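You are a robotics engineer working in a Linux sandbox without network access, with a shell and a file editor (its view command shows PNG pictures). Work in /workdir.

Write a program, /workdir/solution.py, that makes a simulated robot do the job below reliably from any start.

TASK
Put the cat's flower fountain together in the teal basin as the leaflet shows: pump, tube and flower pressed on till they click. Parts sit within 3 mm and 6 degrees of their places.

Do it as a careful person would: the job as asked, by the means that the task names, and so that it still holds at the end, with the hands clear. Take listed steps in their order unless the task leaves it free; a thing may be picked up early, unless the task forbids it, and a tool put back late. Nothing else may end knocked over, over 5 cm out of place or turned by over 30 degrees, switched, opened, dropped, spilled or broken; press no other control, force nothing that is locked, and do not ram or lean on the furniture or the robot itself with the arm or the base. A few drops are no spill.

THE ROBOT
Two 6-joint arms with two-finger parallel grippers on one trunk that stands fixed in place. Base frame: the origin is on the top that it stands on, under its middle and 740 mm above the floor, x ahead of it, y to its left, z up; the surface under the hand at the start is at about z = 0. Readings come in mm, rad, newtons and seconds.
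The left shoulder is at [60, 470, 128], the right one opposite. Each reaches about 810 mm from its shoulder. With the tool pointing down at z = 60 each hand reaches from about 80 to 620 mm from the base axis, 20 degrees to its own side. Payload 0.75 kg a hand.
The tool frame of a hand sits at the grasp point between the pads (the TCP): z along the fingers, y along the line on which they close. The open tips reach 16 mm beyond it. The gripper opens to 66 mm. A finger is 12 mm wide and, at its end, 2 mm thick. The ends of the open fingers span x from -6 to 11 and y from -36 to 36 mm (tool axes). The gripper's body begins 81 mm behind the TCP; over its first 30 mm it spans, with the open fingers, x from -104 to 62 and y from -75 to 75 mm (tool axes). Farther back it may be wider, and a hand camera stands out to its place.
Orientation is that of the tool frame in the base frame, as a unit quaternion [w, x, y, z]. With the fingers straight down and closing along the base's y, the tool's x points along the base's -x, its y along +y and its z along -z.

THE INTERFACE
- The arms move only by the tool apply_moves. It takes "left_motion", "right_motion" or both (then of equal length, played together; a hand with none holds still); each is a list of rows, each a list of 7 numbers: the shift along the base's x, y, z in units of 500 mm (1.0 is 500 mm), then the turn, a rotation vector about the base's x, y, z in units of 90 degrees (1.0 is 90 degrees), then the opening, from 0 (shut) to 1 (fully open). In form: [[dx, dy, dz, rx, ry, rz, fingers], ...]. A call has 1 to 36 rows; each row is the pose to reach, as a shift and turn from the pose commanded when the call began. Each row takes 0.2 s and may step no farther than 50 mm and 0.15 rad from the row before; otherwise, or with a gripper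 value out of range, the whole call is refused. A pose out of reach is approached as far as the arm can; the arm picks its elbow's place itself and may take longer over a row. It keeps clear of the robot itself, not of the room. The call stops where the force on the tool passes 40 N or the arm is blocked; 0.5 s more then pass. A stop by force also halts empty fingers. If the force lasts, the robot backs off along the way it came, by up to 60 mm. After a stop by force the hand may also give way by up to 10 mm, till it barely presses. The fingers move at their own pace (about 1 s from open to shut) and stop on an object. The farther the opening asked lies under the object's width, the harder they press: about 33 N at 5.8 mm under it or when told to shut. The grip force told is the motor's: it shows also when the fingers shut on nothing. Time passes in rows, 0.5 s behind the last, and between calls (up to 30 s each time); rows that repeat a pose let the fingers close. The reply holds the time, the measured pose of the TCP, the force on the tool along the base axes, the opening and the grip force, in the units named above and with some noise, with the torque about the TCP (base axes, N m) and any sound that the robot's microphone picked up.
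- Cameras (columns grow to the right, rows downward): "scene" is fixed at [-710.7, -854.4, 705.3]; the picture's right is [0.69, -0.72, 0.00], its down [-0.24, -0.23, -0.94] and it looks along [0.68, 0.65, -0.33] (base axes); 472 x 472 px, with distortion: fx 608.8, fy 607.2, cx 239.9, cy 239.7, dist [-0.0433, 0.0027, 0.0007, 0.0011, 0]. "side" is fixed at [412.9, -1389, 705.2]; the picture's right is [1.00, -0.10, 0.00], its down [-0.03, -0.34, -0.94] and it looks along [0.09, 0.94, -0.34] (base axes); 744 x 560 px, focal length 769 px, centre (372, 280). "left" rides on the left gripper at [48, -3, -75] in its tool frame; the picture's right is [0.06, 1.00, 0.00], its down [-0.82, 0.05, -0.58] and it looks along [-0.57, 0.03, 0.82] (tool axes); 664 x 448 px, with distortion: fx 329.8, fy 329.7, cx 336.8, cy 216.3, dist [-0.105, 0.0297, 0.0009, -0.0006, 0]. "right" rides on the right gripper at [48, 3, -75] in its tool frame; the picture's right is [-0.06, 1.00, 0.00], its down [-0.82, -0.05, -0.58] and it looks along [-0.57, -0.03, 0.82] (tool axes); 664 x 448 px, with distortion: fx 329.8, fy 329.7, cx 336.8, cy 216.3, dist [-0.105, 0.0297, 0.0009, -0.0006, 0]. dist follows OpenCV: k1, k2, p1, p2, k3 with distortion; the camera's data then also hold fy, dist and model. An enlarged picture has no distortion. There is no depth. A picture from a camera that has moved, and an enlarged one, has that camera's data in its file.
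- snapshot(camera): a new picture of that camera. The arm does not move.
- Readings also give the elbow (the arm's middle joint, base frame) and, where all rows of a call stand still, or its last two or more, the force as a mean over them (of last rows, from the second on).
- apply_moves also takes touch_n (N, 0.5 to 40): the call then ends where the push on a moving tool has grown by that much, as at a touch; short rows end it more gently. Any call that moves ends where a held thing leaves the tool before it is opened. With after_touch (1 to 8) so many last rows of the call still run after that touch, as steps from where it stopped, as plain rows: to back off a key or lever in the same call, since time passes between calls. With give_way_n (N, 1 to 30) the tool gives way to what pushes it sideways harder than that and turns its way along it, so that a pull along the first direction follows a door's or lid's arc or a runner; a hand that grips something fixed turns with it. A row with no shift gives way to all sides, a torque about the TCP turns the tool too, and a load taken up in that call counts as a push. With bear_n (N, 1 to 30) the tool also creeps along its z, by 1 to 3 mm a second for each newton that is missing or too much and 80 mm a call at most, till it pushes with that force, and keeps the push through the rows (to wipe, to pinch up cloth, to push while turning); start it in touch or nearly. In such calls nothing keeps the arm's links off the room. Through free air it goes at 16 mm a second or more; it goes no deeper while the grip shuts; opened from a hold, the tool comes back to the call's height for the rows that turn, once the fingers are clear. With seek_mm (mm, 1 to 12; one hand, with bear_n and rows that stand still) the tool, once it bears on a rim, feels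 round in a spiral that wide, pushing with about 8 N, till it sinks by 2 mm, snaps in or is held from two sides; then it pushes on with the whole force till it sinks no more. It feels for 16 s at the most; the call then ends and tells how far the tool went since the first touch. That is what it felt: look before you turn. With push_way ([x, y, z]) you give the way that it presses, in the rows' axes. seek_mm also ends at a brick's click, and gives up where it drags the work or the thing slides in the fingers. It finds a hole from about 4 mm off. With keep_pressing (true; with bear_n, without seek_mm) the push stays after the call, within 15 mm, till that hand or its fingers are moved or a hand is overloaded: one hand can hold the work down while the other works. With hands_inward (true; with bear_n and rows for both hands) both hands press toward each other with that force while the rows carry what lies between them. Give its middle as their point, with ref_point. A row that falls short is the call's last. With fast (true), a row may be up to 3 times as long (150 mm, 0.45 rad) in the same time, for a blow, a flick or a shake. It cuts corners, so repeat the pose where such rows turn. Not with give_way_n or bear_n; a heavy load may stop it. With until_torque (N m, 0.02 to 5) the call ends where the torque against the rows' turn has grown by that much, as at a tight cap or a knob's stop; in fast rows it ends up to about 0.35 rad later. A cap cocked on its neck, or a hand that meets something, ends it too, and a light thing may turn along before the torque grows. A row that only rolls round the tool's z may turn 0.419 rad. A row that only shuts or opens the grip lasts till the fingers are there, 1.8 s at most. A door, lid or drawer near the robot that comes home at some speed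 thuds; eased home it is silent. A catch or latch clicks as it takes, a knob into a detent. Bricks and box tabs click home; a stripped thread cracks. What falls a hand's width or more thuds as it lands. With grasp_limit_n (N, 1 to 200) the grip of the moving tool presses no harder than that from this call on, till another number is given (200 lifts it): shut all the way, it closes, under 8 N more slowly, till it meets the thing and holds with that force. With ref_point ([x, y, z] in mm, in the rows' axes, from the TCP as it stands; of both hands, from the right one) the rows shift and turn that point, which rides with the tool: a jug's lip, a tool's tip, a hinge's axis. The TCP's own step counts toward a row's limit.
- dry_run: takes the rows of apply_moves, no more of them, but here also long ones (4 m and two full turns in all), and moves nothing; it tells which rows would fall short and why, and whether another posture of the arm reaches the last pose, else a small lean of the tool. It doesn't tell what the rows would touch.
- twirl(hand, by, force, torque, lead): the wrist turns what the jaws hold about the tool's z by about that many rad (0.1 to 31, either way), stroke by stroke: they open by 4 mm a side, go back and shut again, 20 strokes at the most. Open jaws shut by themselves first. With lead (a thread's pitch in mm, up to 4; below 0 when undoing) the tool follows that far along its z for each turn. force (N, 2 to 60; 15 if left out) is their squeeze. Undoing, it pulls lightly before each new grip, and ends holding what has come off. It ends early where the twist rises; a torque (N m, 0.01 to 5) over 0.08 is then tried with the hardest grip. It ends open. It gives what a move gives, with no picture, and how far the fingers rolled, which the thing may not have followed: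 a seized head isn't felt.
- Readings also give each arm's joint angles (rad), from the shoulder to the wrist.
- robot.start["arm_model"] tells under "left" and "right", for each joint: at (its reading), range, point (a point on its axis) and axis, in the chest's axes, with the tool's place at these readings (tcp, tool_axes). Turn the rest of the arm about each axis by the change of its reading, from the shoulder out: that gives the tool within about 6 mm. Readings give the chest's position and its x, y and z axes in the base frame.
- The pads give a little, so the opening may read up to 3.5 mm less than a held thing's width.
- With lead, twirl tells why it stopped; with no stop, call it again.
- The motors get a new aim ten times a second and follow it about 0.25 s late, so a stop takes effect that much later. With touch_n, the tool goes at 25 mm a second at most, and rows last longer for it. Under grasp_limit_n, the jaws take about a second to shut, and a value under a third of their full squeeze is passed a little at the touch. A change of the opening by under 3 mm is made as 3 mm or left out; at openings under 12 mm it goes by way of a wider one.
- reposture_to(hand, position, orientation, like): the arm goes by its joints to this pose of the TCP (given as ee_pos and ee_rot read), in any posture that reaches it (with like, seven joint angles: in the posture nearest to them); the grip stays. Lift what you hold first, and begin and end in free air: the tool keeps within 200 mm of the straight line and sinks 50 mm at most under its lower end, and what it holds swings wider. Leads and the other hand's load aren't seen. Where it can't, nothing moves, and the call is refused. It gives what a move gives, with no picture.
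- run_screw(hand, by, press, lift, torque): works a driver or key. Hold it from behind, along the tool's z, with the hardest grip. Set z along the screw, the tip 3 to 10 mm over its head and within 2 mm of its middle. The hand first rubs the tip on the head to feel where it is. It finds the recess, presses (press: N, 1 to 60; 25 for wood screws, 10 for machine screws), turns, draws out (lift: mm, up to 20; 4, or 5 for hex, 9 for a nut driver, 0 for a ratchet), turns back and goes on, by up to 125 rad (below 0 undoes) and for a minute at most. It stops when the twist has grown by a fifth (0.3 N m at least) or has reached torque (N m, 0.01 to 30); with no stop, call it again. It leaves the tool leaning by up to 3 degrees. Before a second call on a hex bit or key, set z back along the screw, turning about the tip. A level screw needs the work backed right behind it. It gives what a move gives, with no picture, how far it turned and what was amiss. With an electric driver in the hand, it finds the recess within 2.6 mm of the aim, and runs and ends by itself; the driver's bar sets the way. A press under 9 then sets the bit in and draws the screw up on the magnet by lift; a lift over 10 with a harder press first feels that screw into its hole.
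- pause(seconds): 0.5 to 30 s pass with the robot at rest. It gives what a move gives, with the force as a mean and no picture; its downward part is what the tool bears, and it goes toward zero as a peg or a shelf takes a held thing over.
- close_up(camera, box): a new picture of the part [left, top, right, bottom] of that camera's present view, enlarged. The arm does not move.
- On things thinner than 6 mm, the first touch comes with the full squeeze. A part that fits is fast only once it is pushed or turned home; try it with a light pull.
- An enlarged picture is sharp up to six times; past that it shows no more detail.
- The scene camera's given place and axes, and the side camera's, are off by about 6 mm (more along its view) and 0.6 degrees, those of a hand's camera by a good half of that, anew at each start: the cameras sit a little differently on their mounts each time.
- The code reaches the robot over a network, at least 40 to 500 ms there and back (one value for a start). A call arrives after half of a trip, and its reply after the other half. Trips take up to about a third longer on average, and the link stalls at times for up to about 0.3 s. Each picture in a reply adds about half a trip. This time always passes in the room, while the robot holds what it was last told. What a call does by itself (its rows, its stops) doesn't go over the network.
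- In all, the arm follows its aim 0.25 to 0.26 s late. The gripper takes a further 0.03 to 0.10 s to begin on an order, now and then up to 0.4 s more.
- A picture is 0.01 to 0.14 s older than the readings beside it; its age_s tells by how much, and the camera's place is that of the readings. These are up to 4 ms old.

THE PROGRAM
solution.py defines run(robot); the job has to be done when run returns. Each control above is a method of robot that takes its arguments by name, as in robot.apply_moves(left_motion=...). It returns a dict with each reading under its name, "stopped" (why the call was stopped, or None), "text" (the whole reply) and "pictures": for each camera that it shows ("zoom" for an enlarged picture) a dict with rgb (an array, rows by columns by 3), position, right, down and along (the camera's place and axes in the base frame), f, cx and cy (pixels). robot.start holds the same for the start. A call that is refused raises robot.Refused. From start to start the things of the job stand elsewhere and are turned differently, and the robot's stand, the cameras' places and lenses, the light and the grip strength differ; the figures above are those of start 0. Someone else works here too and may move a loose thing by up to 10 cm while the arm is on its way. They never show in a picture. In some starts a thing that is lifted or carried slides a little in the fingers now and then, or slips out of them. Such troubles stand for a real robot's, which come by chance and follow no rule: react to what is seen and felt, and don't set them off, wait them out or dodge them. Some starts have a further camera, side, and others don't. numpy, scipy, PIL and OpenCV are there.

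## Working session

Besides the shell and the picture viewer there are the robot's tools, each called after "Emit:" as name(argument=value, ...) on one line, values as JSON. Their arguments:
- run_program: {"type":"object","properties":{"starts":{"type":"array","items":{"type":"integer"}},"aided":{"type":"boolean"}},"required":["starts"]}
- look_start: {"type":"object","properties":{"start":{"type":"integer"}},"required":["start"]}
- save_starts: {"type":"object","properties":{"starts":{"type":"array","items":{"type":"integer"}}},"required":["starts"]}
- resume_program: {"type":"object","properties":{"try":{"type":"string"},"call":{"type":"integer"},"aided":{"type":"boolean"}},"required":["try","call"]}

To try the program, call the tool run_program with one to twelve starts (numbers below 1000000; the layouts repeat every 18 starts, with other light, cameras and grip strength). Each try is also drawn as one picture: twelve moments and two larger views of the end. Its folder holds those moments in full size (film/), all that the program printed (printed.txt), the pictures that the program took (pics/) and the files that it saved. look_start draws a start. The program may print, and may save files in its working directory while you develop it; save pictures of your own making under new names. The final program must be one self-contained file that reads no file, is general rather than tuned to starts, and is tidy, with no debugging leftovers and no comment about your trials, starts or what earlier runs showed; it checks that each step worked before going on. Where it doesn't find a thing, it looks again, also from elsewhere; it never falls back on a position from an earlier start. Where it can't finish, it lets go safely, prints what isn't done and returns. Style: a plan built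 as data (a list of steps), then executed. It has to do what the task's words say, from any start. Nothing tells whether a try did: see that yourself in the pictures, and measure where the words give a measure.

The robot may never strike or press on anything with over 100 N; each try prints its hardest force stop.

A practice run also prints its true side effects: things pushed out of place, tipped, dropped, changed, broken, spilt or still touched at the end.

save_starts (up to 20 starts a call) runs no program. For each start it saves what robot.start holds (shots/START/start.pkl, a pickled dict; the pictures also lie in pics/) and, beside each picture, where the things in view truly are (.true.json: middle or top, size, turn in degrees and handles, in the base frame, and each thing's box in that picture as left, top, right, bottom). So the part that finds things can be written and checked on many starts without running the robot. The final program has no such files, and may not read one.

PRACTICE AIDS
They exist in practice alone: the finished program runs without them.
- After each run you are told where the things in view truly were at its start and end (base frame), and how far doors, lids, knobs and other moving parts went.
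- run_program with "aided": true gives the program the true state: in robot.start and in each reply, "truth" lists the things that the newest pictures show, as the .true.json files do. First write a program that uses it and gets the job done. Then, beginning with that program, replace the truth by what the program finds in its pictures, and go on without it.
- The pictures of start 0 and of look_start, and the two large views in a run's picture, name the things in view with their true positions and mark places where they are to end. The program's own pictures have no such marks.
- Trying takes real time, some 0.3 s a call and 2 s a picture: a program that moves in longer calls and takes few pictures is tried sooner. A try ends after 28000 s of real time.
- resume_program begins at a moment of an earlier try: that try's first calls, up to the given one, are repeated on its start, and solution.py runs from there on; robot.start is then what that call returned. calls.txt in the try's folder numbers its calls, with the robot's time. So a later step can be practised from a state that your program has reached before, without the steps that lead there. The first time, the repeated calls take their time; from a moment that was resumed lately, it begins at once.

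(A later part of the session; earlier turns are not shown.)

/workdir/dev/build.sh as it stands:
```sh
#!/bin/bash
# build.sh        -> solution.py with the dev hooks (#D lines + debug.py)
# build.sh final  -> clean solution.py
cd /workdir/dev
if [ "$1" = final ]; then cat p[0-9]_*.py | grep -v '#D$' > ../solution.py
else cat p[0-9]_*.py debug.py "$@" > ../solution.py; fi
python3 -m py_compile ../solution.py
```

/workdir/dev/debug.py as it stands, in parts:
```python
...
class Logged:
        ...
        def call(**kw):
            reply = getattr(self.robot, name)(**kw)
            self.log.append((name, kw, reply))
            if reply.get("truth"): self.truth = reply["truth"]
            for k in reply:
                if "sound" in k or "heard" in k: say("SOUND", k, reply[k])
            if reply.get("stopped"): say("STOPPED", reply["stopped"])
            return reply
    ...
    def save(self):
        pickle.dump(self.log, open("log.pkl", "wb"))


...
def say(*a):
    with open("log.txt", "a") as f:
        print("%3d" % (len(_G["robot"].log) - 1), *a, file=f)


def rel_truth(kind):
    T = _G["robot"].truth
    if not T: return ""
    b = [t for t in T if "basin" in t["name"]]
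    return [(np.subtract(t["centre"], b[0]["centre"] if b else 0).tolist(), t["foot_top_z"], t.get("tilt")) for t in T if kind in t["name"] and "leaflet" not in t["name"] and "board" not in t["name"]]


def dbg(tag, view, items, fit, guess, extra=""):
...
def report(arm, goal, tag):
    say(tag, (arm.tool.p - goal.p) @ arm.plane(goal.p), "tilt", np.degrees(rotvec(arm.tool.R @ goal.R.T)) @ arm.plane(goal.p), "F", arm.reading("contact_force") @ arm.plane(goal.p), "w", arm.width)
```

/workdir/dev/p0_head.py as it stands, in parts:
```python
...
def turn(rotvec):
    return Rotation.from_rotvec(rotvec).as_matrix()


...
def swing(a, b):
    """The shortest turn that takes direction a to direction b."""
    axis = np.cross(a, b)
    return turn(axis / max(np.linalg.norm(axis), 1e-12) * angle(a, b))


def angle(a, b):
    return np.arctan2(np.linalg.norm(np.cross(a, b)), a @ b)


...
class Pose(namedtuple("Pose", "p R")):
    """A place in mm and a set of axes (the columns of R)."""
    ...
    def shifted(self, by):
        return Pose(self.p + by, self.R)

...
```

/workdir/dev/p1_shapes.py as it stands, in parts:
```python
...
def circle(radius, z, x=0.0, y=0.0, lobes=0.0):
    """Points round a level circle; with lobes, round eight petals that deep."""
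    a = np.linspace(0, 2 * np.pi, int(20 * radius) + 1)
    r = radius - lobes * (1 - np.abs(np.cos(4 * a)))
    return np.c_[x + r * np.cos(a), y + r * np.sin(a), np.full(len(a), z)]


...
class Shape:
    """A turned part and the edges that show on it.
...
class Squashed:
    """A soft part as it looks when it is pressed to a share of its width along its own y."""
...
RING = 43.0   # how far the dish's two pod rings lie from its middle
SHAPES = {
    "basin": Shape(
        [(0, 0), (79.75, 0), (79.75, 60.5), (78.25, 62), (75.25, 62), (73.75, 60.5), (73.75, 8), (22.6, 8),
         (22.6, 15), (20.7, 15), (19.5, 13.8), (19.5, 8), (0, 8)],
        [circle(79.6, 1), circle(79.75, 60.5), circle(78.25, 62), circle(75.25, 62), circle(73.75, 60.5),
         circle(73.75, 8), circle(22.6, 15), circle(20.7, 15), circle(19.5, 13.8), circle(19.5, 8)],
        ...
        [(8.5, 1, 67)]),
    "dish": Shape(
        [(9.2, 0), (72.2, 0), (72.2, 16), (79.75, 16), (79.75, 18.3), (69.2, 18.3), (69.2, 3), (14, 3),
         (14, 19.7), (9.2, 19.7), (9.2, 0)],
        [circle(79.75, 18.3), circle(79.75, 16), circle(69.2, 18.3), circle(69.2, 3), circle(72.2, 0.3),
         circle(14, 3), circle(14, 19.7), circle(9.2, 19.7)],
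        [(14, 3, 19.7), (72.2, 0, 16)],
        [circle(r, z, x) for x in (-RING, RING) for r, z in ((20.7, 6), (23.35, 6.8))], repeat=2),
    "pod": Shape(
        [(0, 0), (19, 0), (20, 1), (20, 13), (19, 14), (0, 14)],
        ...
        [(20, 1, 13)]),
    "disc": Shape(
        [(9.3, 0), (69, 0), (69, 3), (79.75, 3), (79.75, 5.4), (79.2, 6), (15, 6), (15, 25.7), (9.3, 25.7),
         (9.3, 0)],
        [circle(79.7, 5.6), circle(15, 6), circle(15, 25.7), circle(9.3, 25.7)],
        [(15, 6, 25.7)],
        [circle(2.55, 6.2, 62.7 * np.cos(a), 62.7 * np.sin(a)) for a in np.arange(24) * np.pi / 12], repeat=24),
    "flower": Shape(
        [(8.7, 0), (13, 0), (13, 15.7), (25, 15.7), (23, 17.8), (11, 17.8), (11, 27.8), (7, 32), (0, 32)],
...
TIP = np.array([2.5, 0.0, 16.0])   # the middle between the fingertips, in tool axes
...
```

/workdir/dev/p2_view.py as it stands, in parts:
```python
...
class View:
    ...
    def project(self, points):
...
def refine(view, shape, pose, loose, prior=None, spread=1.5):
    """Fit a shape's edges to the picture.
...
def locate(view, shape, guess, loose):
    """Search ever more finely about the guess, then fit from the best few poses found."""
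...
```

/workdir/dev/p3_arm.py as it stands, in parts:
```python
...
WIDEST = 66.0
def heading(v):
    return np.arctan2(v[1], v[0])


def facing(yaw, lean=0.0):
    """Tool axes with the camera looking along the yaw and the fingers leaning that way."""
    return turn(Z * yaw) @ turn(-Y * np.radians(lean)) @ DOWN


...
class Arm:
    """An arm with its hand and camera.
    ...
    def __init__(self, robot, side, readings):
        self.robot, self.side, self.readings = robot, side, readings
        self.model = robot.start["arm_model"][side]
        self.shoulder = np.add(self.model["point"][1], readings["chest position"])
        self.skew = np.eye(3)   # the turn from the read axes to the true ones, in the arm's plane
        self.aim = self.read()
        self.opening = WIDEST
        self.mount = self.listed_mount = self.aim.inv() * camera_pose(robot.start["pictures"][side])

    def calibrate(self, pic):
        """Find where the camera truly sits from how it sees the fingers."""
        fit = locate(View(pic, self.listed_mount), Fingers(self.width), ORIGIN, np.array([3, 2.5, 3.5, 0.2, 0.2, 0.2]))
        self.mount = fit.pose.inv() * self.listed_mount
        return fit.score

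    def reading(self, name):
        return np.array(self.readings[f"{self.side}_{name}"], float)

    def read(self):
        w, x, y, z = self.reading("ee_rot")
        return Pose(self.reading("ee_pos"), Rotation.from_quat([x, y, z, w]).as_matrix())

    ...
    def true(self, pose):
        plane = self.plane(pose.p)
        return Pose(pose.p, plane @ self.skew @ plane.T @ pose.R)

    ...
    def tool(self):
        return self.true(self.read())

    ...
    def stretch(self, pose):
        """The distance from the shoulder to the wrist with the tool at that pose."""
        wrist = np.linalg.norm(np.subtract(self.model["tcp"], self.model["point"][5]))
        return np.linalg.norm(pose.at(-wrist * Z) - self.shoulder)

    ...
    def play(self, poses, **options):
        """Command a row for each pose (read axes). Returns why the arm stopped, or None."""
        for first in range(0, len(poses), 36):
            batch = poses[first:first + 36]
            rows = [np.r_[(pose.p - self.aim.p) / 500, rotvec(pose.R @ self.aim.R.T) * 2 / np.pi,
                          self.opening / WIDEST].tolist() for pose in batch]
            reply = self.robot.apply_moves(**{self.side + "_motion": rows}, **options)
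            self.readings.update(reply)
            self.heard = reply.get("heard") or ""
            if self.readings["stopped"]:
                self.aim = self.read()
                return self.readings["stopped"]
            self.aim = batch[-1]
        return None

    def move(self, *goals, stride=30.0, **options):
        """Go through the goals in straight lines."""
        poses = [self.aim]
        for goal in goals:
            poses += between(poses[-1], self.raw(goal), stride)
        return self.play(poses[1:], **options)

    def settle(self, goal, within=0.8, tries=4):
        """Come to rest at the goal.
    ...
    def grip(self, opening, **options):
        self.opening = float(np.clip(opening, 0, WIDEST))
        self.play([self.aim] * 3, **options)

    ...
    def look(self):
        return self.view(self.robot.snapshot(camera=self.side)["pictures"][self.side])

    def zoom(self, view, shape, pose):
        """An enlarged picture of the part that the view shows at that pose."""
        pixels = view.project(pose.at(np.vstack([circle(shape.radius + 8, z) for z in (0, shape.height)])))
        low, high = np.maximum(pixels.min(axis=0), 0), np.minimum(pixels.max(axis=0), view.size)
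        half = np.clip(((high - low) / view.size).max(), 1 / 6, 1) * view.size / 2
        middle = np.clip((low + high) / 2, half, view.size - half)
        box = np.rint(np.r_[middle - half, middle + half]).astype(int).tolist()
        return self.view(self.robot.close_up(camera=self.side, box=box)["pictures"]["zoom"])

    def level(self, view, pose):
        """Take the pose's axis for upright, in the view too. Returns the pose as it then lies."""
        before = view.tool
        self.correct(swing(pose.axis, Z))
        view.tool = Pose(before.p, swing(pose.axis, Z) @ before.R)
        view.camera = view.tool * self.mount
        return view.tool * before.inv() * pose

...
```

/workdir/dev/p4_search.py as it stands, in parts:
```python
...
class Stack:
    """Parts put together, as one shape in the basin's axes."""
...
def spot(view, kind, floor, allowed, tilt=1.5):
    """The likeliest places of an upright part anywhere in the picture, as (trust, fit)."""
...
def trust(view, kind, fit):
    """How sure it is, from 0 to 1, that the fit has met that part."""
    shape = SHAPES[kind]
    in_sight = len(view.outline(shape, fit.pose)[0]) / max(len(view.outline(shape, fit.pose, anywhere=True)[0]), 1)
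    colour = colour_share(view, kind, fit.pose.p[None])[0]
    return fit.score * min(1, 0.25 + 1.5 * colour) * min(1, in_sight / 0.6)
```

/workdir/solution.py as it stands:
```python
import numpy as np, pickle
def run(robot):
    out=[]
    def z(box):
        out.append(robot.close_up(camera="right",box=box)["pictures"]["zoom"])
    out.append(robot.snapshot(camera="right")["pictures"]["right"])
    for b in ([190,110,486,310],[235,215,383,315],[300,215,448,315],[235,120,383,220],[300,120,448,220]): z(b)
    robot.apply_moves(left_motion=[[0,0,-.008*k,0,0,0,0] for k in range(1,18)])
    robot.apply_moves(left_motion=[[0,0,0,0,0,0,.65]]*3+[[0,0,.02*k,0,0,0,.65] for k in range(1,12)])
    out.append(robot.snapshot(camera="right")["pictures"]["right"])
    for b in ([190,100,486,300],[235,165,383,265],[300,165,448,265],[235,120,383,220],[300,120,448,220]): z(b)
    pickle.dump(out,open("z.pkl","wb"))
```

View /tmp/m.png

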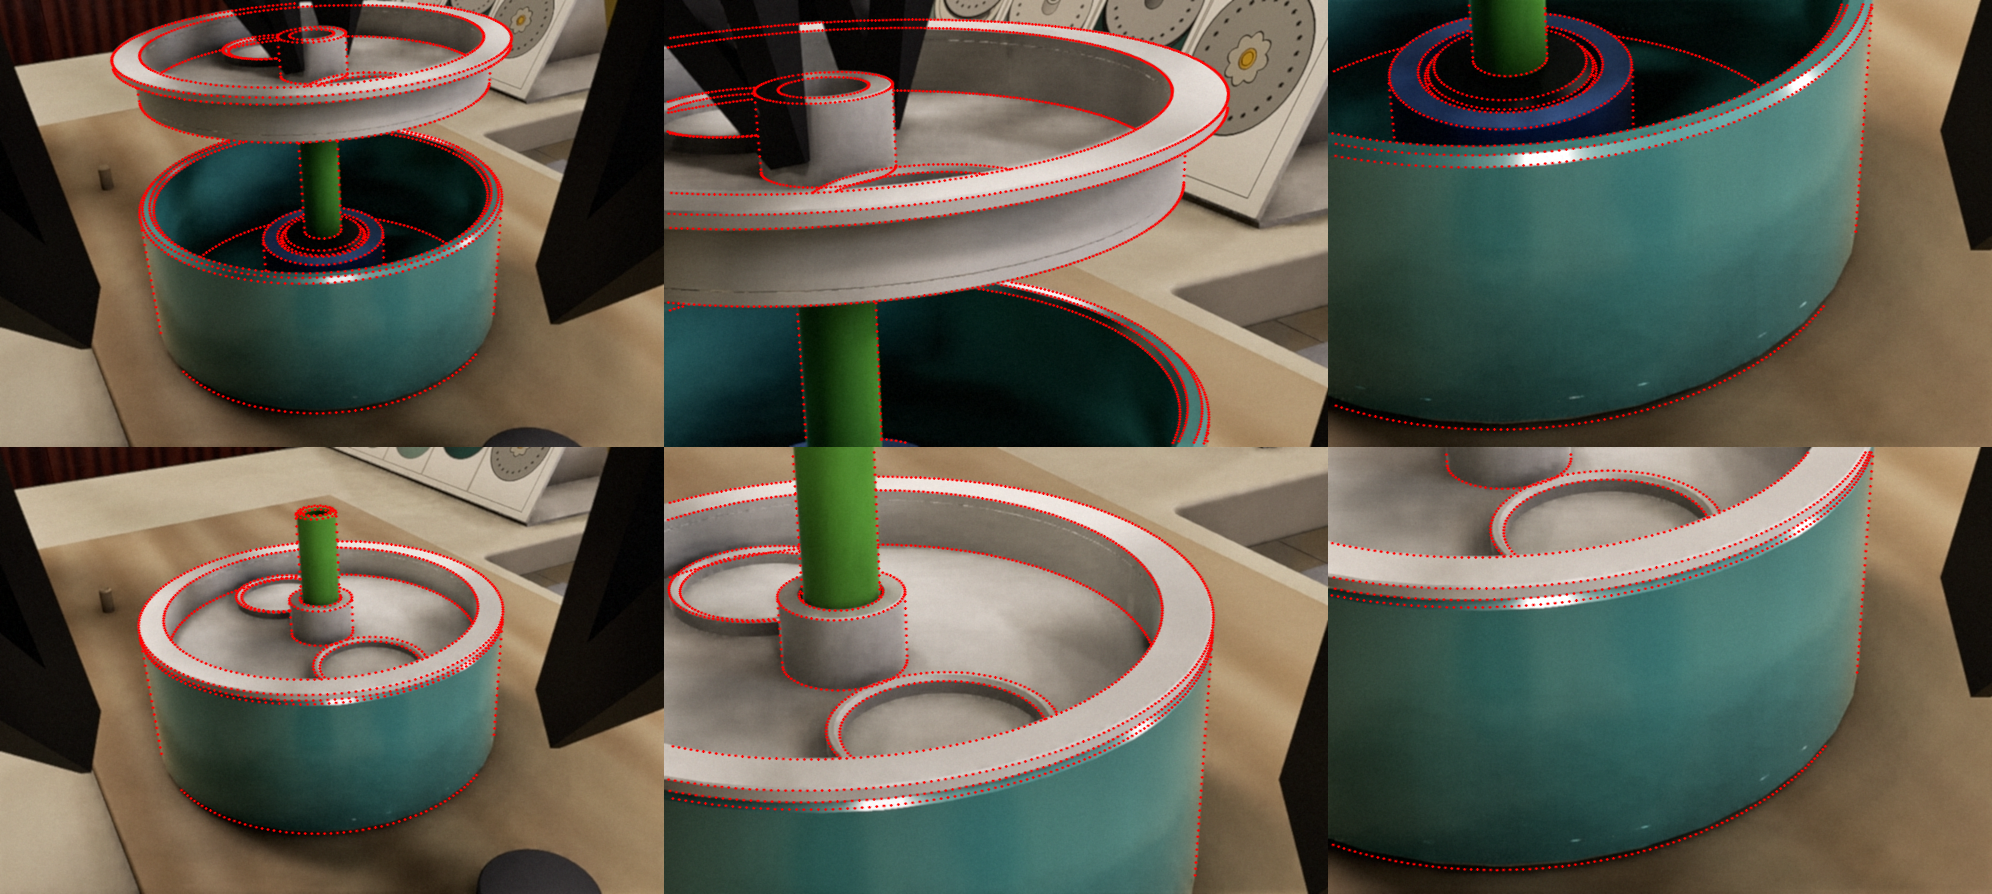

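```bash
cd /workdir/dev; python3 - <<'E'
s=open('p1_shapes.py').read()
a=s.index('    "dish": Shape('); b=s.index('    "pod": Shape(')
s=s[:a]+'''    "dish": Shape(
        [(9.2, 0), (72, 0), (72, 16.4), (79.8, 16.4), (79.8, 18.8), (69.1, 18.8), (69.1, 3.3), (14, 3.3),
         (14, 20.1), (9.2, 20.1), (9.2, 0)],
        [circle(79.8, 18.8), circle(79.8, 16.4), circle(69.1, 18.8), circle(69.1, 3.3), circle(72, 0.6),
         circle(14, 3.3), circle(14, 20.1), circle(9.2, 20.1)],
        [(14, 3.3, 20.1), (72, 0.6, 16.4)],
        [circle(r, z, x) for x in (-RING, RING) for r, z in ((20.65, 6.4), (23.25, 7.3))], repeat=2),
'''+s[b:]
a=s.index('    "disc": Shape('); b=s.index('    "flower": Shape(')
s=s[:a]+'''    "disc": Shape(
        [(9.2, 0), (79.8, 0), (79.8, 3.4), (78.6, 3.4), (78.6, 6), (15, 6), (15, 26), (9.2, 26), (9.2, 0)],
        [circle(79.8, 0.05), circle(79.8, 3.4), circle(78.6, 6), circle(15, 6), circle(15, 26), circle(9.2, 26)],
        [(15, 6, 26)],
        [circle(2.55, 6.1, 61.95 * np.cos(a), 61.95 * np.sin(a)) for a in np.arange(24) * np.pi / 12], repeat=24),
'''+s[b:]
s=s.replace("circle(79.6, 1), circle(79.75, 60.5)","circle(79.7, 1.2), circle(79.75, 60.5)")
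open('p1_shapes.py','w').write(s)

s=open('p3_arm.py').read()
s=s.replace('''            reply = self.robot.apply_moves(**{self.side + "_motion": rows}, **options)
            self.readings.update(reply)
            self.heard = reply.get("heard") or ""
''','''            self.readings.update(self.call("apply_moves", **{self.side + "_motion": rows}, **options))
''')
s=s.replace('''    def reading(self, name):''','''    def call(self, control, **arguments):
        reply = getattr(self.robot, control)(**arguments)
        self.clicked |= any(sound in str(reply.get("heard")) for sound in ("snap", "click"))
        return reply

    def reading(self, name):''')
s=s.replace('''        self.opening = WIDEST
''','''        self.opening = WIDEST
        self.clicked = False
''',1)
s=s.replace('self.robot.snapshot(camera=self.side)','self.call("snapshot", camera=self.side)').replace('self.robot.close_up(camera=self.side, box=box)','self.call("close_up", camera=self.side, box=box)')
s=s.replace('''    def zoom(self, view, shape, pose):
        """An enlarged picture of the part that the view shows at that pose."""
        pixels = view.project(pose.at(np.vstack([circle(shape.radius + 8, z) for z in (0, shape.height)])))
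''','''    def zoom(self, view, *things):
        """An enlarged picture of things that the view shows, given as (shape, pose)."""
        pixels = view.project(np.vstack([pose.at(circle(shape.radius + 8, z))
                                         for shape, pose in things for z in (-4, shape.height + 4)]))
''')
s+='''
    def shift(self, by, **options):
        return self.move(self.true(self.aim).shifted(by), **options)

    def press(self, most):
        """Press straight down, ever harder, till a click is heard, the hand sinks or the force is reached.

        The aim is led the way the hand would yield, so that the hand itself stays as it is.
        """
        base, give, height = self.aim, self.give(), self.tool.p[2]

        def pushing(force):
            return Pose(base.p - give[:3] * force, turn(-give[3:] * force) @ base.R)

        for force in range(4, most + 1, 4):
            if self.play([pushing(force - 2), pushing(force)]):
                return
            say("press", force, "sunk %.1f" % (height - self.tool.p[2]), self.reading("contact_force"))  #D
            if self.clicked or height - self.tool.p[2] > 7:
                break
        self.play([pushing(force / 2), base])
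'''
open('p3_arm.py','w').write(s)
E
cat > p5_job.py <<'E'


# ---------------------------------------------------------------- the plan

# kind: the part; onto: what it is seated on; seat: where its foot ends on that; entry: how far above
# its seat it begins to engage; hold: at what height and width the pads take it; squeeze: how far under
# that width they are sent; push: for a part that has to click, at what height and opening the
# fingertips can press on it; watched: it hides its seat from its own hand, so the other hand looks.
Step = namedtuple("Step", "kind onto seat entry hold squeeze push watched")
PLAN = [
    Step("pump", "basin", (0, 0, 8), 7, (18, 38), 38, (30, 22), False),
    Step("collar", "basin", (0, 0, 15), 23, (13, 56), 2, None, False),
    Step("tube", "basin", (0, 0, 38), 14, (56, 17), 17, (67, 0), False),
    Step("dish", "basin", (0, 0, 46), 60, (13.5, 28), 28, None, True),
    Step("pod", "dish", (RING, 0, 3.3), 4, (9.5, 40), 5, None, False),
    Step("pod", "dish", (-RING, 0, 3.3), 4, (9.5, 40), 5, None, False),
    Step("disc", "basin", (0, 0, 65), 41, (17, 30), 30, None, True),
    Step("flower", "basin", (0, 0, 95), 11, (25, 22), 22, (32, 0), False),
]

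# Places to look from: degrees inward about the shoulder, and mm from it.
LOOKOUTS = [(52, 430), (52, 330), (52, 240), (20, 400), (75, 330), (20, 250), (75, 190), (35, 160)]
PAD = np.array([2.1, 0, 11])   # the middle between the pads, in tool axes
CRUISE = 170.0                 # the height at which an empty hand clears everything

Sighting = namedtuple("Sighting", "trust kind pose")


class Trouble(Exception):
    """Something did not go as it should."""


def check(stopped):
    if stopped:
        raise Trouble(stopped)


def upright(pose):
    return Pose(pose.p, swing(pose.axis, Z) @ pose.R)


def overlap(a, b):
    return np.linalg.norm((a.pose.p - b.pose.p)[:2]) < 0.8 * (SHAPES[a.kind].radius + SHAPES[b.kind].radius)


def half_turn(a):
    """The angle of a line, which is the same after half a turn."""
    return (a + np.pi / 2) % np.pi - np.pi / 2


def hand_points(width):
    """Points on the outside of the fingers, the camera and the gripper's body, in tool axes."""
    points = [(x, side * (width / 2 + y), 16 - s) for s in range(0, 80, 6) for side in (-1, 1)
              for x in (-3 - 0.36 * s, 2, 8 + 0.2 * s) for y in (0.1 * s, 2 + 0.45 * s)]
    points += [(x, y, z) for x, z in ((30, -88), (48, -75), (68, -61)) for y in (-25, -12, 0, 12, 25)]
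    points += [(x, y, -81) for x in range(-104, 63, 15) for y in range(-75, 76, 15)]
    return np.array(points, float)


def clearance(points, things):
    """The least gap between the points and the upright things, given as (shape, pose)."""
    gaps = [np.maximum(np.linalg.norm((points - pose.p)[:, :2], axis=1) - shape.radius,
                       points[:, 2] - pose.p[2] - shape.height).min() for shape, pose in things]
    return min(gaps, default=np.inf)


class Job:
    def __init__(self, robot):
        readings = dict(robot.start)
        self.arms = [Arm(robot, side, readings) for side in ("left", "right")]
        self.built = [("basin", ORIGIN)]                  # the parts in place, in the basin's axes
        self.basin = {}                                   # where each arm sees the basin
        self.sightings = {arm: [] for arm in self.arms}   # and the loose parts
        self.loose = [step.kind for step in PLAN]
        self.carrying = None                              # the arm, the step and where the hand took the part

    def other(self, arm):
        return self.arms[arm is self.arms[0]]

    def standing(self, arm):
        """What is built so far, as (shape, pose) for that arm."""
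        return [(SHAPES[kind], self.basin[arm] * pose) for kind, pose in self.built]

    # ------------------------------------------------------------ getting about

    @staticmethod
    def travel(arm, goal, height=CRUISE):
        """Go to the goal, and sideways no lower than the height."""
        if np.linalg.norm((goal.p - arm.tool.p)[:2]) > 10:
            if arm.tool.p[2] < height - 5:
                check(arm.shift(Z * (height + 15 - arm.tool.p[2]), stride=15))
            check(arm.move(goal.shifted(Z * max(height - goal.p[2], 0))))
        check(arm.move(goal))

    @staticmethod
    def post(arm, inward, reach, height):
        yaw = -np.sign(arm.shoulder[1]) * np.radians(inward)
        return Pose(arm.shoulder * (1, 1, 0) + turn(Z * yaw) @ (reach, 0, height), facing(yaw))

    def park(self, arm):
        goal = self.post(arm, 20, 280, 230)
        if np.linalg.norm(arm.tool.p - goal.p) > 40:
            self.travel(arm, goal)

    def watch(self, arm):
        """Bring the arm's camera to look at the basin from the side."""
        arm.opening = WIDEST
        plane = arm.plane(self.basin[arm].p)
        self.travel(arm, Pose(self.basin[arm].p + plane @ (-210, 0, 160), facing(heading(plane[:, 0]), 26)))

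    # ------------------------------------------------------------ finding

    def fit_stack(self, arm, view, slack):
        """Find what is built so far near where it was last seen, and level the arm by it."""
        stack = Stack(self.built)
        loose = np.array([slack, slack, min(slack, 6), 1.5, 1.5, 2 if "dish" in dict(self.built) else 0.1])
        fit = locate(view, stack, self.basin[arm], loose)
        fit = refine(view, stack, fit.pose, loose * (2, 2, 2, 2, 2, 1), spread=0.8)
        dbg("stack", view, [(stack, fit.pose)], fit, self.basin[arm])  #D
        if fit.score < 0.42 or fit.seen < 200:
            return False
        self.basin[arm] = arm.level(view, fit.pose)
        return True

    def spot_basin(self, arm, view):
        """Search the whole picture for the basin, by the widest part on top."""
        kind, seat = [(kind, pose) for kind, pose in self.built if SHAPES[kind].radius > 50][-1]
        sure, fit = max(spot(view, kind, 5 + seat.p[2], lambda feet: True, tilt=4), key=lambda one: one[0], default=(0, 0))
        if sure > 0.38:
            fit = refine(view, SHAPES[kind], fit.pose, np.array([20, 20, 20, 6, 6, 1]))
            self.basin[arm] = arm.level(view, fit.pose) * seat.inv()
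            if not self.fit_stack(arm, view, 3):
                del self.basin[arm]

    def survey(self, arm, lookout):
        """Look for the basin and the loose parts from one lookout."""
        self.park(self.other(arm))
        arm.opening = WIDEST
        self.travel(arm, self.post(arm, *lookout, 280))
        view = arm.look()
        if arm not in self.basin or not self.fit_stack(arm, view, 10):
            self.spot_basin(arm, view)
        if arm not in self.basin:
            return
        basin = self.basin[arm].p

        def allowed(feet):
            reach = np.linalg.norm((feet - arm.shoulder)[:, :2], axis=1)
            return (np.linalg.norm(feet - basin, axis=1) > 85) & (reach < 540)

        found = [Sighting(sure, kind, fit.pose) for kind in sorted(set(self.loose))
                 for sure, fit in spot(view, kind, basin[2], allowed) if sure > 0.45]
        while found:
            first = max(found, key=lambda one: one.trust)
            rivals = {one.kind: one for one in sorted(found, key=lambda one: one.trust) if overlap(one, first)}
            found = [one for one in found if not overlap(one, first)]
            if any(old.trust > 0.8 and overlap(old, first) for old in self.sightings[arm]):
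                continue
            close = arm.zoom(view, (SHAPES[first.kind], first.pose))
            for _, kind, pose in rivals.values():
                fit = locate(close, SHAPES[kind], pose, np.array([2, 2, 3, 1, 1, 2]))
                dbg("spot " + kind, close, [(SHAPES[kind], fit.pose)], fit, pose, "trust %.2f at %s" % (trust(view, kind, fit), fit.pose.p.round()))  #D
                self.note(arm, Sighting(trust(view, kind, fit), kind, upright(fit.pose)))

    def note(self, arm, new):
        """Keep a sighting unless a surer one stands in its place."""
        if new.trust > max([0.6] + [old.trust for old in self.sightings[arm] if overlap(old, new)]):
            self.sightings[arm] = [old for old in self.sightings[arm] if not overlap(old, new)] + [new]

    def find(self, kind, first):
        """The arm that is to take a part of that kind, and its sighting of the part."""
        arms = [first, self.other(first)]
        tour = [(arm, lookout) for group in (LOOKOUTS[:3], LOOKOUTS[3:]) for arm in arms for lookout in group]
        while True:
            known = [(arm, one) for arm in arms for one in self.sightings[arm] if one.kind == kind]
            if known:
                return min(known, key=lambda pair: np.linalg.norm(pair[1].pose.p - pair[0].shoulder))
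            if not tour:
                raise Trouble(f"the {kind} was not found")
            self.survey(*tour.pop(0))

    # ------------------------------------------------------------ taking a part

    def seat(self, step):
        """The step's seat in the basin's axes."""
        return dict(self.built)[step.onto] * Pose(np.array(step.seat, float), np.eye(3))

    def placing_axes(self, arm, step):
        """The yaw and the lean of the hand as it seats the part."""
        seat = self.basin[arm] * self.seat(step)
        yaw, leans = heading(seat.p - arm.shoulder), (12, 16, 20, 24)
        if any(step.seat[:2]):   # beside the tube, which the fingers have to straddle
            off = half_turn(yaw - heading(seat.p - self.basin[arm].p))
            yaw, leans = yaw + np.clip(off, -0.38, 0.38) - off, (12, 16)
        highest = seat.p + Z * (step.entry + step.hold[0] + 45)
        return yaw, next((lean for lean in leans if arm.stretch(Pose(highest, facing(yaw, lean))) < 550), leans[-1])

    def pick(self, arm, step, sighting):
        """Close the fingers on the part. Returns its pose in the tool's axes."""
        shape, part = SHAPES[step.kind], sighting.pose
        yaw, lean = self.placing_axes(arm, step)
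        self.sightings[arm] = [one for one in self.sightings[arm] if one is not sighting]
        things = [(SHAPES[one.kind], one.pose) for one in self.sightings[arm]] + self.standing(arm)

        def grasp(yaw):
            axes = facing(yaw, lean)
            return Pose(part.p + Z * step.hold[0] - axes @ PAD, axes)

        def sight(slack):
            view = arm.look()
            big = shape.radius > 50
            fit = locate(view, shape, part, np.array([slack, slack, min(slack, 6), *[1.5 if big else 0.7] * 2, 3]))
            dbg("see " + step.kind, view, [(shape, fit.pose)], fit, part)  #D
            if fit.score < 0.55 or fit.seen < 80:
                raise Trouble(f"the {step.kind} is no longer where it was")
            return arm.level(view, fit.pose) if big else upright(fit.pose)

        ways = [(yaw + np.radians(a * side), min(step.hold[1] + room, WIDEST))
                for room in (26, 14) for a in range(0, 91, 15) for side in (1, -1)]
        yaw, arm.opening = max(ways, key=lambda way: min(clearance(grasp(way[0]).at(hand_points(way[1])), things), 8))
        say("pick", step.kind, "yaw %.0f of %.0f lean %d clear %.0f" % (np.degrees(yaw), np.degrees(ways[0][0]), lean, clearance(grasp(yaw).at(hand_points(arm.opening)), things)))  #D
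        self.park(self.other(arm))
        self.travel(arm, grasp(yaw).shifted(turn(Z * yaw) @ (-20, 0, 75)))
        part = sight(12)
        for _ in range(5):
            arm.settle(grasp(yaw).shifted(Z * 25), within=1.5, tries=2)
            part = sight(4)
            miss = arm.tool.p - grasp(yaw).p
            say("above", miss @ turn(Z * yaw))  #D
            if np.linalg.norm(miss[:2]) > 2.2:
                continue
            check(arm.shift(-Z * miss[2], stride=6, touch_n=10))
            part = sight(2)
            miss = (arm.tool.p - grasp(yaw).p) @ turn(Z * yaw)
            say("down", miss)  #D
            if (np.abs(miss) < (2.5, 3.0, 2.0)).all():
                break
        else:
            raise Trouble(f"the hand could not be lined up with the {step.kind}")
        held = arm.tool.inv() * (part if shape.repeat else Pose(part.p, turn(Z * yaw)))
        arm.grip(step.hold[1] - step.squeeze)
        say("gripped", arm.width, arm.reading("finger_force"))  #D
        if not -4 < arm.width - step.hold[1] < 2:
            raise Trouble(f"the {step.kind} was not gripped")
        self.carrying = arm, step, arm.tool
        return held.shifted(-Y * held.at(Z * step.hold[0])[1])

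    # ------------------------------------------------------------ seating a part

    def measure(self, eye, shape, guess, slack, zoom=False):
        """Fit a part near the guess and the basin beside it, in one picture. Returns the part's pose."""
        view = eye.look()
        if zoom:
            view = eye.zoom(view, (shape, guess), (SHAPES["basin"], self.basin[eye]))
        view.blockers = self.standing(eye)
        near = refine(view, shape, guess, np.array([0.6, 0.6, 0.6, 0.7, 0.7, 1]), spread=0.7)
        wide = locate(view, shape, guess, np.array([*np.clip([slack, slack, slack], 2.5, (12, 12, 6)), 3, 3, 3]))
        fit = wide if wide.score > near.score + 0.04 or wide.seen > 500 else near
        dbg("part", view, [(shape, fit.pose)], fit, guess, "near %.2f wide %.2f" % (near.score, wide.score))  #D
        if fit.score < 0.45:
            raise Trouble("the part is not seen where it should be")
        view.blockers = [(shape, fit.pose)]
        part = view.tool.inv() * fit.pose
        if not self.fit_stack(eye, view, slack):
            raise Trouble("the basin is no longer where it was")
        return view.tool * part

    def gauge(self, arm, step, held, slack):
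        """Look at the held part and its seat. Returns the part's pose in the tool and the tool's goal."""
        shape = SHAPES[step.kind]
        if step.kind == "collar":
            shape = Squashed(shape, min(arm.width / step.hold[1], 1))
        if step.watched:
            eye = self.other(arm)
            guess = self.basin[eye] * self.basin[arm].inv() * arm.tool * held
            part = self.measure(eye, shape, guess, slack, zoom=True)
            held = Pose(held.at(Z * step.hold[0]), arm.tool.R.T @ part.R) * Pose(-Z * step.hold[0], np.eye(3))
            self.basin[arm] = self.basin[eye].shifted((arm.tool * held).p - part.p)
        else:
            part = self.measure(arm, shape, arm.tool * held, slack)
            held = arm.tool.inv() * part
        axes = upright(arm.tool * held).R @ held.R.T
        return held, Pose((self.basin[arm] * self.seat(step)).p - axes @ held.p, axes)

    def carry(self, arm, step, held):
        """Lift the part and take it over its seat."""
        yaw, lean = self.placing_axes(arm, step)
        axes = swing(facing(yaw, lean) @ held.axis, Z) @ facing(yaw, lean)
        if step.kind == "dish":   # its rings go where the hands can get at them
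            off = half_turn(heading(axes @ held.R[:, 0]) - np.pi / 2)
            axes = turn(Z * (np.clip(off, -0.25, 0.25) - off)) @ axes
        top = max([SHAPES[one.kind].height for one in self.sightings[arm]] + [Stack(self.built).height])
        over = (self.basin[arm] * self.seat(step)).p + Z * (top + 20 - self.seat(step).p[2])
        self.travel(arm, Pose(over - axes @ held.p, axes), (over - axes @ held.p)[2])

    def insert(self, arm, step, held):
        """Line the part up over its seat and lower it. Returns its pose in the tool and the tool's goal."""
        def lower(height):
            check(arm.shift(Z * (goal.p[2] + height - arm.aim.p[2]), stride=4))
            report(arm, goal, "lower %d" % height)  #D
            return arm.tool.p[2] - goal.p[2]

        held, goal = self.gauge(arm, step, held, 10)
        arm.settle(goal.shifted(Z * (step.entry + 15)), tries=1)
        held, goal = self.gauge(arm, step, held, 3)
        for attempt in range(12):
            arm.settle(goal.shifted(Z * (step.entry + 5)), within=0.6, tries=3)
            held, goal = self.gauge(arm, step, held, 2)
            miss = arm.tool.p - goal.p
            say("over", (miss - Z * step.entry) @ arm.plane(goal.p), "tilt %.1f" % np.degrees(angle((arm.tool * held).axis, Z)), rel_truth(step.kind))  #D
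            if np.linalg.norm(miss[:2]) > 0.7 + 0.15 * attempt or angle((arm.tool * held).axis, Z) > 0.03:
                continue
            arm.clicked = False
            height = lower(max(step.entry - 9, -3))
            if height < step.entry - 1.5:
                if step.entry > 9:
                    height = lower(0 if step.push else -3)
                if height < (6 if step.push else 3):
                    return held, goal
            say("STUCK", height)  #D
            check(arm.shift(Z * (step.entry + 20 - height), stride=6))
            held, goal = self.gauge(arm, step, held, 3)
        raise Trouble(f"the {step.kind} would not go in")

    def release(self, arm, step):
        arm.grip(min(step.hold[1] + 14, WIDEST))
        self.carrying = None
        check(arm.shift(Z * 60, stride=10))

    def push_home(self, arm, step):
        """Press on the part's top with the fingertips."""
        height, opening = step.push
        axes = facing(*self.placing_axes(arm, step))
        arm.grip(opening)
        for _ in range(4):
            seat = self.basin[arm] * self.seat(step)
            goal = Pose(self.measure(arm, SHAPES[step.kind], seat, 3).at(Z * height) - axes @ (TIP + X), axes)
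            if np.linalg.norm(arm.tool.p - goal.p - 6 * Z) < 2 and np.linalg.norm((arm.tool.p - goal.p)[:2]) < 1:
                break
            arm.settle(goal.shifted(6 * Z), within=0.6)
        check(arm.shift(Z * (goal.p[2] - 2 - arm.aim.p[2]), stride=3))
        report(arm, goal, "on top")  #D
        arm.press(32)
        check(arm.shift(Z * 60, stride=10))

    def confirm(self, arm, step, guess):
        """See that the part sits in its place. Returns its pose in the basin's axes."""
        eye = self.other(arm) if step.watched else arm
        seat = self.seat(step)
        guess = self.basin[eye] * Pose(seat.p, guess.R)
        part = self.measure(eye, SHAPES[step.kind], guess, 2, zoom=step.watched)
        part = self.basin[eye].inv() * part
        say("CONFIRM", step.kind, part.p - seat.p, "tilt %.1f" % np.degrees(angle(part.axis, Z)), rel_truth(step.kind))  #D
        if np.linalg.norm(part.p - seat.p) > 2.8 or np.degrees(angle(part.axis, Z)) > 5:
            raise Trouble(f"the {step.kind} does not sit in its place")
        return Pose(seat.p, upright(part).R)

    def do(self, step, arm):
        arm, sighting = self.find(step.kind, arm)
        held = self.pick(arm, step, sighting)
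        if step.watched:
            self.watch(self.other(arm))
        self.carry(arm, step, held)
        held, goal = self.insert(arm, step, held)
        if step.push and not arm.clicked:
            arm.press(28)
        part = upright(self.basin[arm].inv() * arm.tool * held)
        self.release(arm, step)
        if step.push and not arm.clicked:
            self.push_home(arm, step)
        if step.push and not arm.clicked:
            raise Trouble(f"the {step.kind} did not click")
        self.built.append((step.kind, self.confirm(arm, step, part)))
        self.loose.remove(step.kind)

    def recover(self):
        """Put back what is held, lift the hands and forget where the loose parts were."""
        if self.carrying:
            arm, step, taken = self.carrying
            if abs(arm.width - step.hold[1]) < 4:
                self.travel(arm, taken.shifted(Z * 15), CRUISE + 20)
                arm.settle(taken.shifted(Z * 8), within=2, tries=2)
                arm.shift(-Z * 10, stride=3, touch_n=6)
            self.release(arm, step)
        for arm in self.arms:
            if arm.tool.p[2] < CRUISE - 20:
                arm.grip(max(arm.opening, min(arm.width + 12, WIDEST)))
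                arm.shift(Z * (CRUISE + 15 - arm.tool.p[2]), stride=15)
            self.sightings[arm] = []


def run(robot):
    robot = watch(robot)  #D
    try:  #D
        assemble(robot)  #D
    finally:  #D
        robot.save()  #D
def assemble(robot):  #D
    job = Job(robot)
    for arm in job.arms:
        score = arm.calibrate(robot.start["pictures"][arm.side])
        say("mount", score, arm.mount.p - arm.listed_mount.p)  #D
    for arm in job.arms:
        for lookout in LOOKOUTS[:3]:
            job.survey(arm, lookout)
    for i, step in enumerate(PLAN):
        arm = next((arm for arm in job.arms for one in job.sightings[arm] if one.kind == step.kind), job.arms[0])
        for _ in range(3):
            try:
                job.do(step, arm)
                break
            except Trouble as trouble:
                print(f"{step.kind}: {trouble}")
                say("TROUBLE", step.kind, trouble, rel_truth(step.kind))  #D
                job.recover()
        else:
            print("Not done:", ", ".join(later.kind for later in PLAN[i:]))
            break
    for arm in job.arms:
        job.park(arm)
E
./build.sh
```

```text
(no output)
```

Emit:
run_program(starts=[0,1,2,4], aided=true)

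```text
start 0: the program ran to its end; ended at 688 s after 500 calls; force stops 0; side effects: none; picture: runs/015_start0/film.png
truly, at the start (base frame, mm): fountain basin middle [254.0, -19.0, 39.0], turned -94.0 degrees; foam collar middle [272.0, 125.0, 19.0], turned -94.0 degrees; filter dish middle [374.0, 245.0, 18.0], turned -94.0 degrees; charcoal pod middle [171.0, -135.0, 15.0], turned -94.0 degrees; charcoal pod middle [248.0, -161.0, 15.0], turned -94.0 degrees; drinking disc middle [334.0, -298.0, 21.0], turned -94.0 degrees; fountain pump middle [189.0, 108.0, 30.0], turned -94.0 degrees; riser tube middle [206.0, 180.0, 42.0], turned -94.0 degrees; flower spout middle [176.0, -226.0, 24.0], turned -94.0 degrees; flower fountain board middle [296.0, -22.0, 12.0], turned -94.0 degrees; green t-shirt middle [361.0, -502.0, 32.0], its own corners (two of the hem, then the upper outer ends) [[365.0, -581.0, 1.0], [357.0, -509.0, 1.0], [459.0, -453.0, 1.0], [284.0, -557.0, 1.0]], the middle of its top edge [383.0, -418.0, 5.0], 20% lying open; flower fountain leaflet middle [658.0, 369.0, 133.0], turned -90.0 degrees
truly, at the end (base frame, mm): fountain basin middle [254.0, -19.0, 39.0], turned -94.0 degrees; filter dish middle [254.0, -20.0, 64.0], turned -93.0 degrees; charcoal pod middle [256.0, 23.0, 64.0], turned -96.0 degrees; charcoal pod middle [251.0, -63.0, 64.0], turned -96.0 degrees; drinking disc middle [334.0, -298.0, 21.0], turned -94.0 degrees; fountain pump middle [254.0, -19.0, 38.0], turned -34.0 degrees; riser tube middle [254.0, -19.0, 80.0], turned -91.0 degrees; flower spout middle [176.0, -226.0, 24.0], turned -94.0 degrees; green t-shirt middle [361.0, -502.0, 32.0], its own corners (two of the hem, then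 the upper outer ends) [[365.0, -581.0, 1.0], [357.0, -509.0, 1.0], [459.0, -453.0, 1.0], [284.0, -557.0, 1.0]], the middle of its top edge [383.0, -418.0, 5.0], 20% lying open; flower fountain leaflet middle [658.0, 369.0, 133.0], turned -90.0 degrees; flower fountain board middle [296.0, -22.0, 12.0], turned -94.0 degrees
pump: stopped in row 5 (left hand): the force on the tool changed by as much as was asked; the commanded pose now lies on the row's line, as far along as the tool got
tube: the tube is no longer where it was
pod: the pod would not go in
pod: the pod does not sit in its place
pod: the pod was not found
pod: the pod was not found
Not done: pod, disc, flower

start 1: the program ran to its end; ended at 440 s after 277 calls; force stops 0; side effects: none; picture: runs/015_start1/film.png
truly, at the start (base frame, mm): fountain basin middle [217.0, 13.0, 39.0], turned -88.0 degrees; foam collar middle [220.0, 158.0, 19.0], turned -88.0 degrees; filter dish middle [310.0, 288.0, 18.0], turned -88.0 degrees; charcoal pod middle [147.0, -111.0, 15.0], turned -88.0 degrees; charcoal pod middle [225.0, -129.0, 15.0], turned -88.0 degrees; drinking disc middle [325.0, -256.0, 21.0], turned -88.0 degrees; fountain pump middle [140.0, 133.0, 30.0], turned -88.0 degrees; riser tube middle [149.0, 206.0, 42.0], turned -88.0 degrees; flower spout middle [160.0, -201.0, 24.0], turned -88.0 degrees; flower fountain board middle [259.0, 14.0, 12.0], turned -88.0 degrees; flower fountain leaflet middle [558.0, 402.0, 133.0], turned -89.0 degrees; resin cartridge middle [372.0, -155.0, -142.0], turned -90.0 degrees; filter base middle [316.0, 120.0, -141.0], turned -90.0 degrees; green t-shirt middle [311.0, -452.0, 32.0], its own corners (two of the hem, then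 the upper outer ends) [[315.0, -531.0, 1.0], [307.0, -459.0, 1.0], [409.0, -403.0, 1.0], [234.0, -507.0, 1.0]], the middle of its top edge [333.0, -368.0, 5.0], 20% lying open; filter housing middle [368.0, 392.0, -110.0], turned -90.0 degrees; water purifier board middle [260.0, 120.0, -168.0], turned -90.0 degrees
truly, at the end (base frame, mm): fountain basin middle [217.0, 13.0, 39.0], turned -88.0 degrees; foam collar middle [217.0, 14.0, 34.0], turned -87.0 degrees; filter dish middle [218.0, 13.0, 64.0], turned -92.0 degrees; charcoal pod middle [217.0, -30.0, 64.0], turned -92.0 degrees; charcoal pod middle [218.0, 55.0, 64.0], turned -94.0 degrees; drinking disc middle [217.0, 14.0, 86.0], turned -91.0 degrees; riser tube middle [217.0, 13.0, 80.0], turned -87.0 degrees; flower spout middle [217.0, 13.0, 119.0], turned -88.0 degrees; green t-shirt middle [311.0, -452.0, 32.0], its own corners (two of the hem, then the upper outer ends) [[315.0, -531.0, 1.0], [307.0, -459.0, 1.0], [409.0, -403.0, 1.0], [234.0, -507.0, 1.0]], the middle of its top edge [333.0, -368.0, 5.0], 20% lying open; flower fountain leaflet middle [558.0, 402.0, 133.0], turned -89.0 degrees; filter housing middle [368.0, 392.0, -110.0], turned -90.0 degrees; flower fountain board middle [259.0, 14.0, 12.0], turned -88.0 degrees; resin cartridge middle [372.0, -155.0, -142.0], turned -90.0 degrees
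truly, parts that move: brown carton back bottom flap turns from 90 (shut) to 0 (open) degrees: 0 at the start, 0 to 0 on the way, 0 at the end; brown carton left bottom flap turns from 90 (shut) to 0 (open) degrees: 0 at the start, 0 to 0 on the way, 0 at the end

start 2: the program ran to its end; ended at 629 s after 441 calls; force stops 0; side effects: none; picture: runs/015_start2/film.png
truly, at the start (base frame, mm): fountain basin middle [236.0, 54.0, 39.0], turned -95.0 degrees; foam collar middle [257.0, 198.0, 19.0], turned -95.0 degrees; filter dish middle [361.0, 316.0, 18.0], turned -95.0 degrees; charcoal pod middle [152.0, -60.0, 15.0], turned -95.0 degrees; charcoal pod middle [227.0, -88.0, 15.0], turned -95.0 degrees; drinking disc middle [311.0, -226.0, 21.0], turned -95.0 degrees; fountain pump middle [174.0, 182.0, 30.0], turned -95.0 degrees; riser tube middle [192.0, 254.0, 42.0], turned -95.0 degrees; flower spout middle [154.0, -151.0, 24.0], turned -95.0 degrees; flower fountain board middle [278.0, 50.0, 12.0], turned -95.0 degrees; flower fountain leaflet middle [589.0, 416.0, 133.0], turned -93.0 degrees
truly, at the end (base frame, mm): fountain basin middle [234.0, 57.0, 39.0], turned -95.0 degrees; foam collar middle [234.0, 56.0, 34.0], turned -100.0 degrees; filter dish middle [235.0, 56.0, 64.0], turned -91.0 degrees; charcoal pod middle [235.0, 99.0, 64.0], turned -177.0 degrees; charcoal pod middle [234.0, 13.0, 64.0], turned -95.0 degrees; drinking disc middle [311.0, -226.0, 21.0], turned -95.0 degrees; fountain pump middle [234.0, 57.0, 38.0], turned -95.0 degrees; riser tube middle [234.0, 57.0, 80.0], turned -84.0 degrees; flower spout middle [154.0, -151.0, 24.0], turned -95.0 degrees; green t-shirt middle [311.0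, -452.0, 32.0], its own corners (two of the hem, then the upper outer ends) [[315.0, -531.0, 1.0], [307.0, -459.0, 1.0], [409.0, -403.0, 1.0], [234.0, -507.0, 1.0]], the middle of its top edge [333.0, -368.0, 5.0], 20% lying open; flower fountain leaflet middle [589.0, 416.0, 133.0], turned -93.0 degrees; flower fountain board middle [278.0, 50.0, 12.0], turned -95.0 degrees
collar: the part is not seen where it should be
tube: the hand could not be lined up with the tube
pod: the pod does not sit in its place
pod: the pod was not found
pod: the pod was not found
Not done: pod, disc, flower

start 4: the program ran to its end; ended at 430 s after 275 calls; force stops 0; side effects: none; picture: runs/015_start4/film.png
truly, at the start (base frame, mm): fountain basin middle [269.0, 17.0, 39.0], turned -96.0 degrees; foam collar middle [292.0, 161.0, 19.0], turned -96.0 degrees; filter dish middle [398.0, 277.0, 18.0], turned -96.0 degrees; charcoal pod middle [182.0, -96.0, 15.0], turned -96.0 degrees; charcoal pod middle [258.0, -124.0, 15.0], turned -96.0 degrees; drinking disc middle [339.0, -264.0, 21.0], turned -96.0 degrees; fountain pump middle [209.0, 147.0, 30.0], turned -96.0 degrees; riser tube middle [228.0, 218.0, 42.0], turned -96.0 degrees; flower spout middle [183.0, -187.0, 24.0], turned -96.0 degrees; flower fountain board middle [311.0, 13.0, 12.0], turned -96.0 degrees; flower fountain leaflet middle [651.0, 365.0, 133.0], turned -87.0 degrees
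truly, at the end (base frame, mm): fountain basin middle [269.0, 17.0, 39.0], turned -96.0 degrees; foam collar middle [269.0, 17.0, 34.0], turned -77.0 degrees; filter dish middle [270.0, 17.0, 64.0], turned -97.0 degrees; charcoal pod middle [274.0, 60.0, 64.0], turned -97.0 degrees; charcoal pod middle [264.0, -25.0, 64.0], turned -99.0 degrees; drinking disc middle [269.0, 18.0, 86.0], turned -97.0 degrees; fountain pump middle [269.0, 17.0, 38.0], turned -97.0 degrees; riser tube middle [269.0, 17.0, 80.0], turned -84.0 degrees; flower spout middle [269.0, 17.0, 119.0], turned -97.0 degrees; green t-shirt middle [361.0, -502.0, 32.0], its own corners (two of the hem, then the upper outer ends) [[365.0, -581.0, 1.0], [357.0, -509.0, 1.0], [459.0, -453.0, 1.0], [284.0, -557.0, 1.0]], the middle of its top edge [383.0, -418.0, 5.0], 20% lying open; flower fountain leaflet middle [651.0, 365.0, 133.0], turned -87.0 degrees; flower fountain board middle [311.0, 13.0, 12.0], turned -96.0 degrees
```

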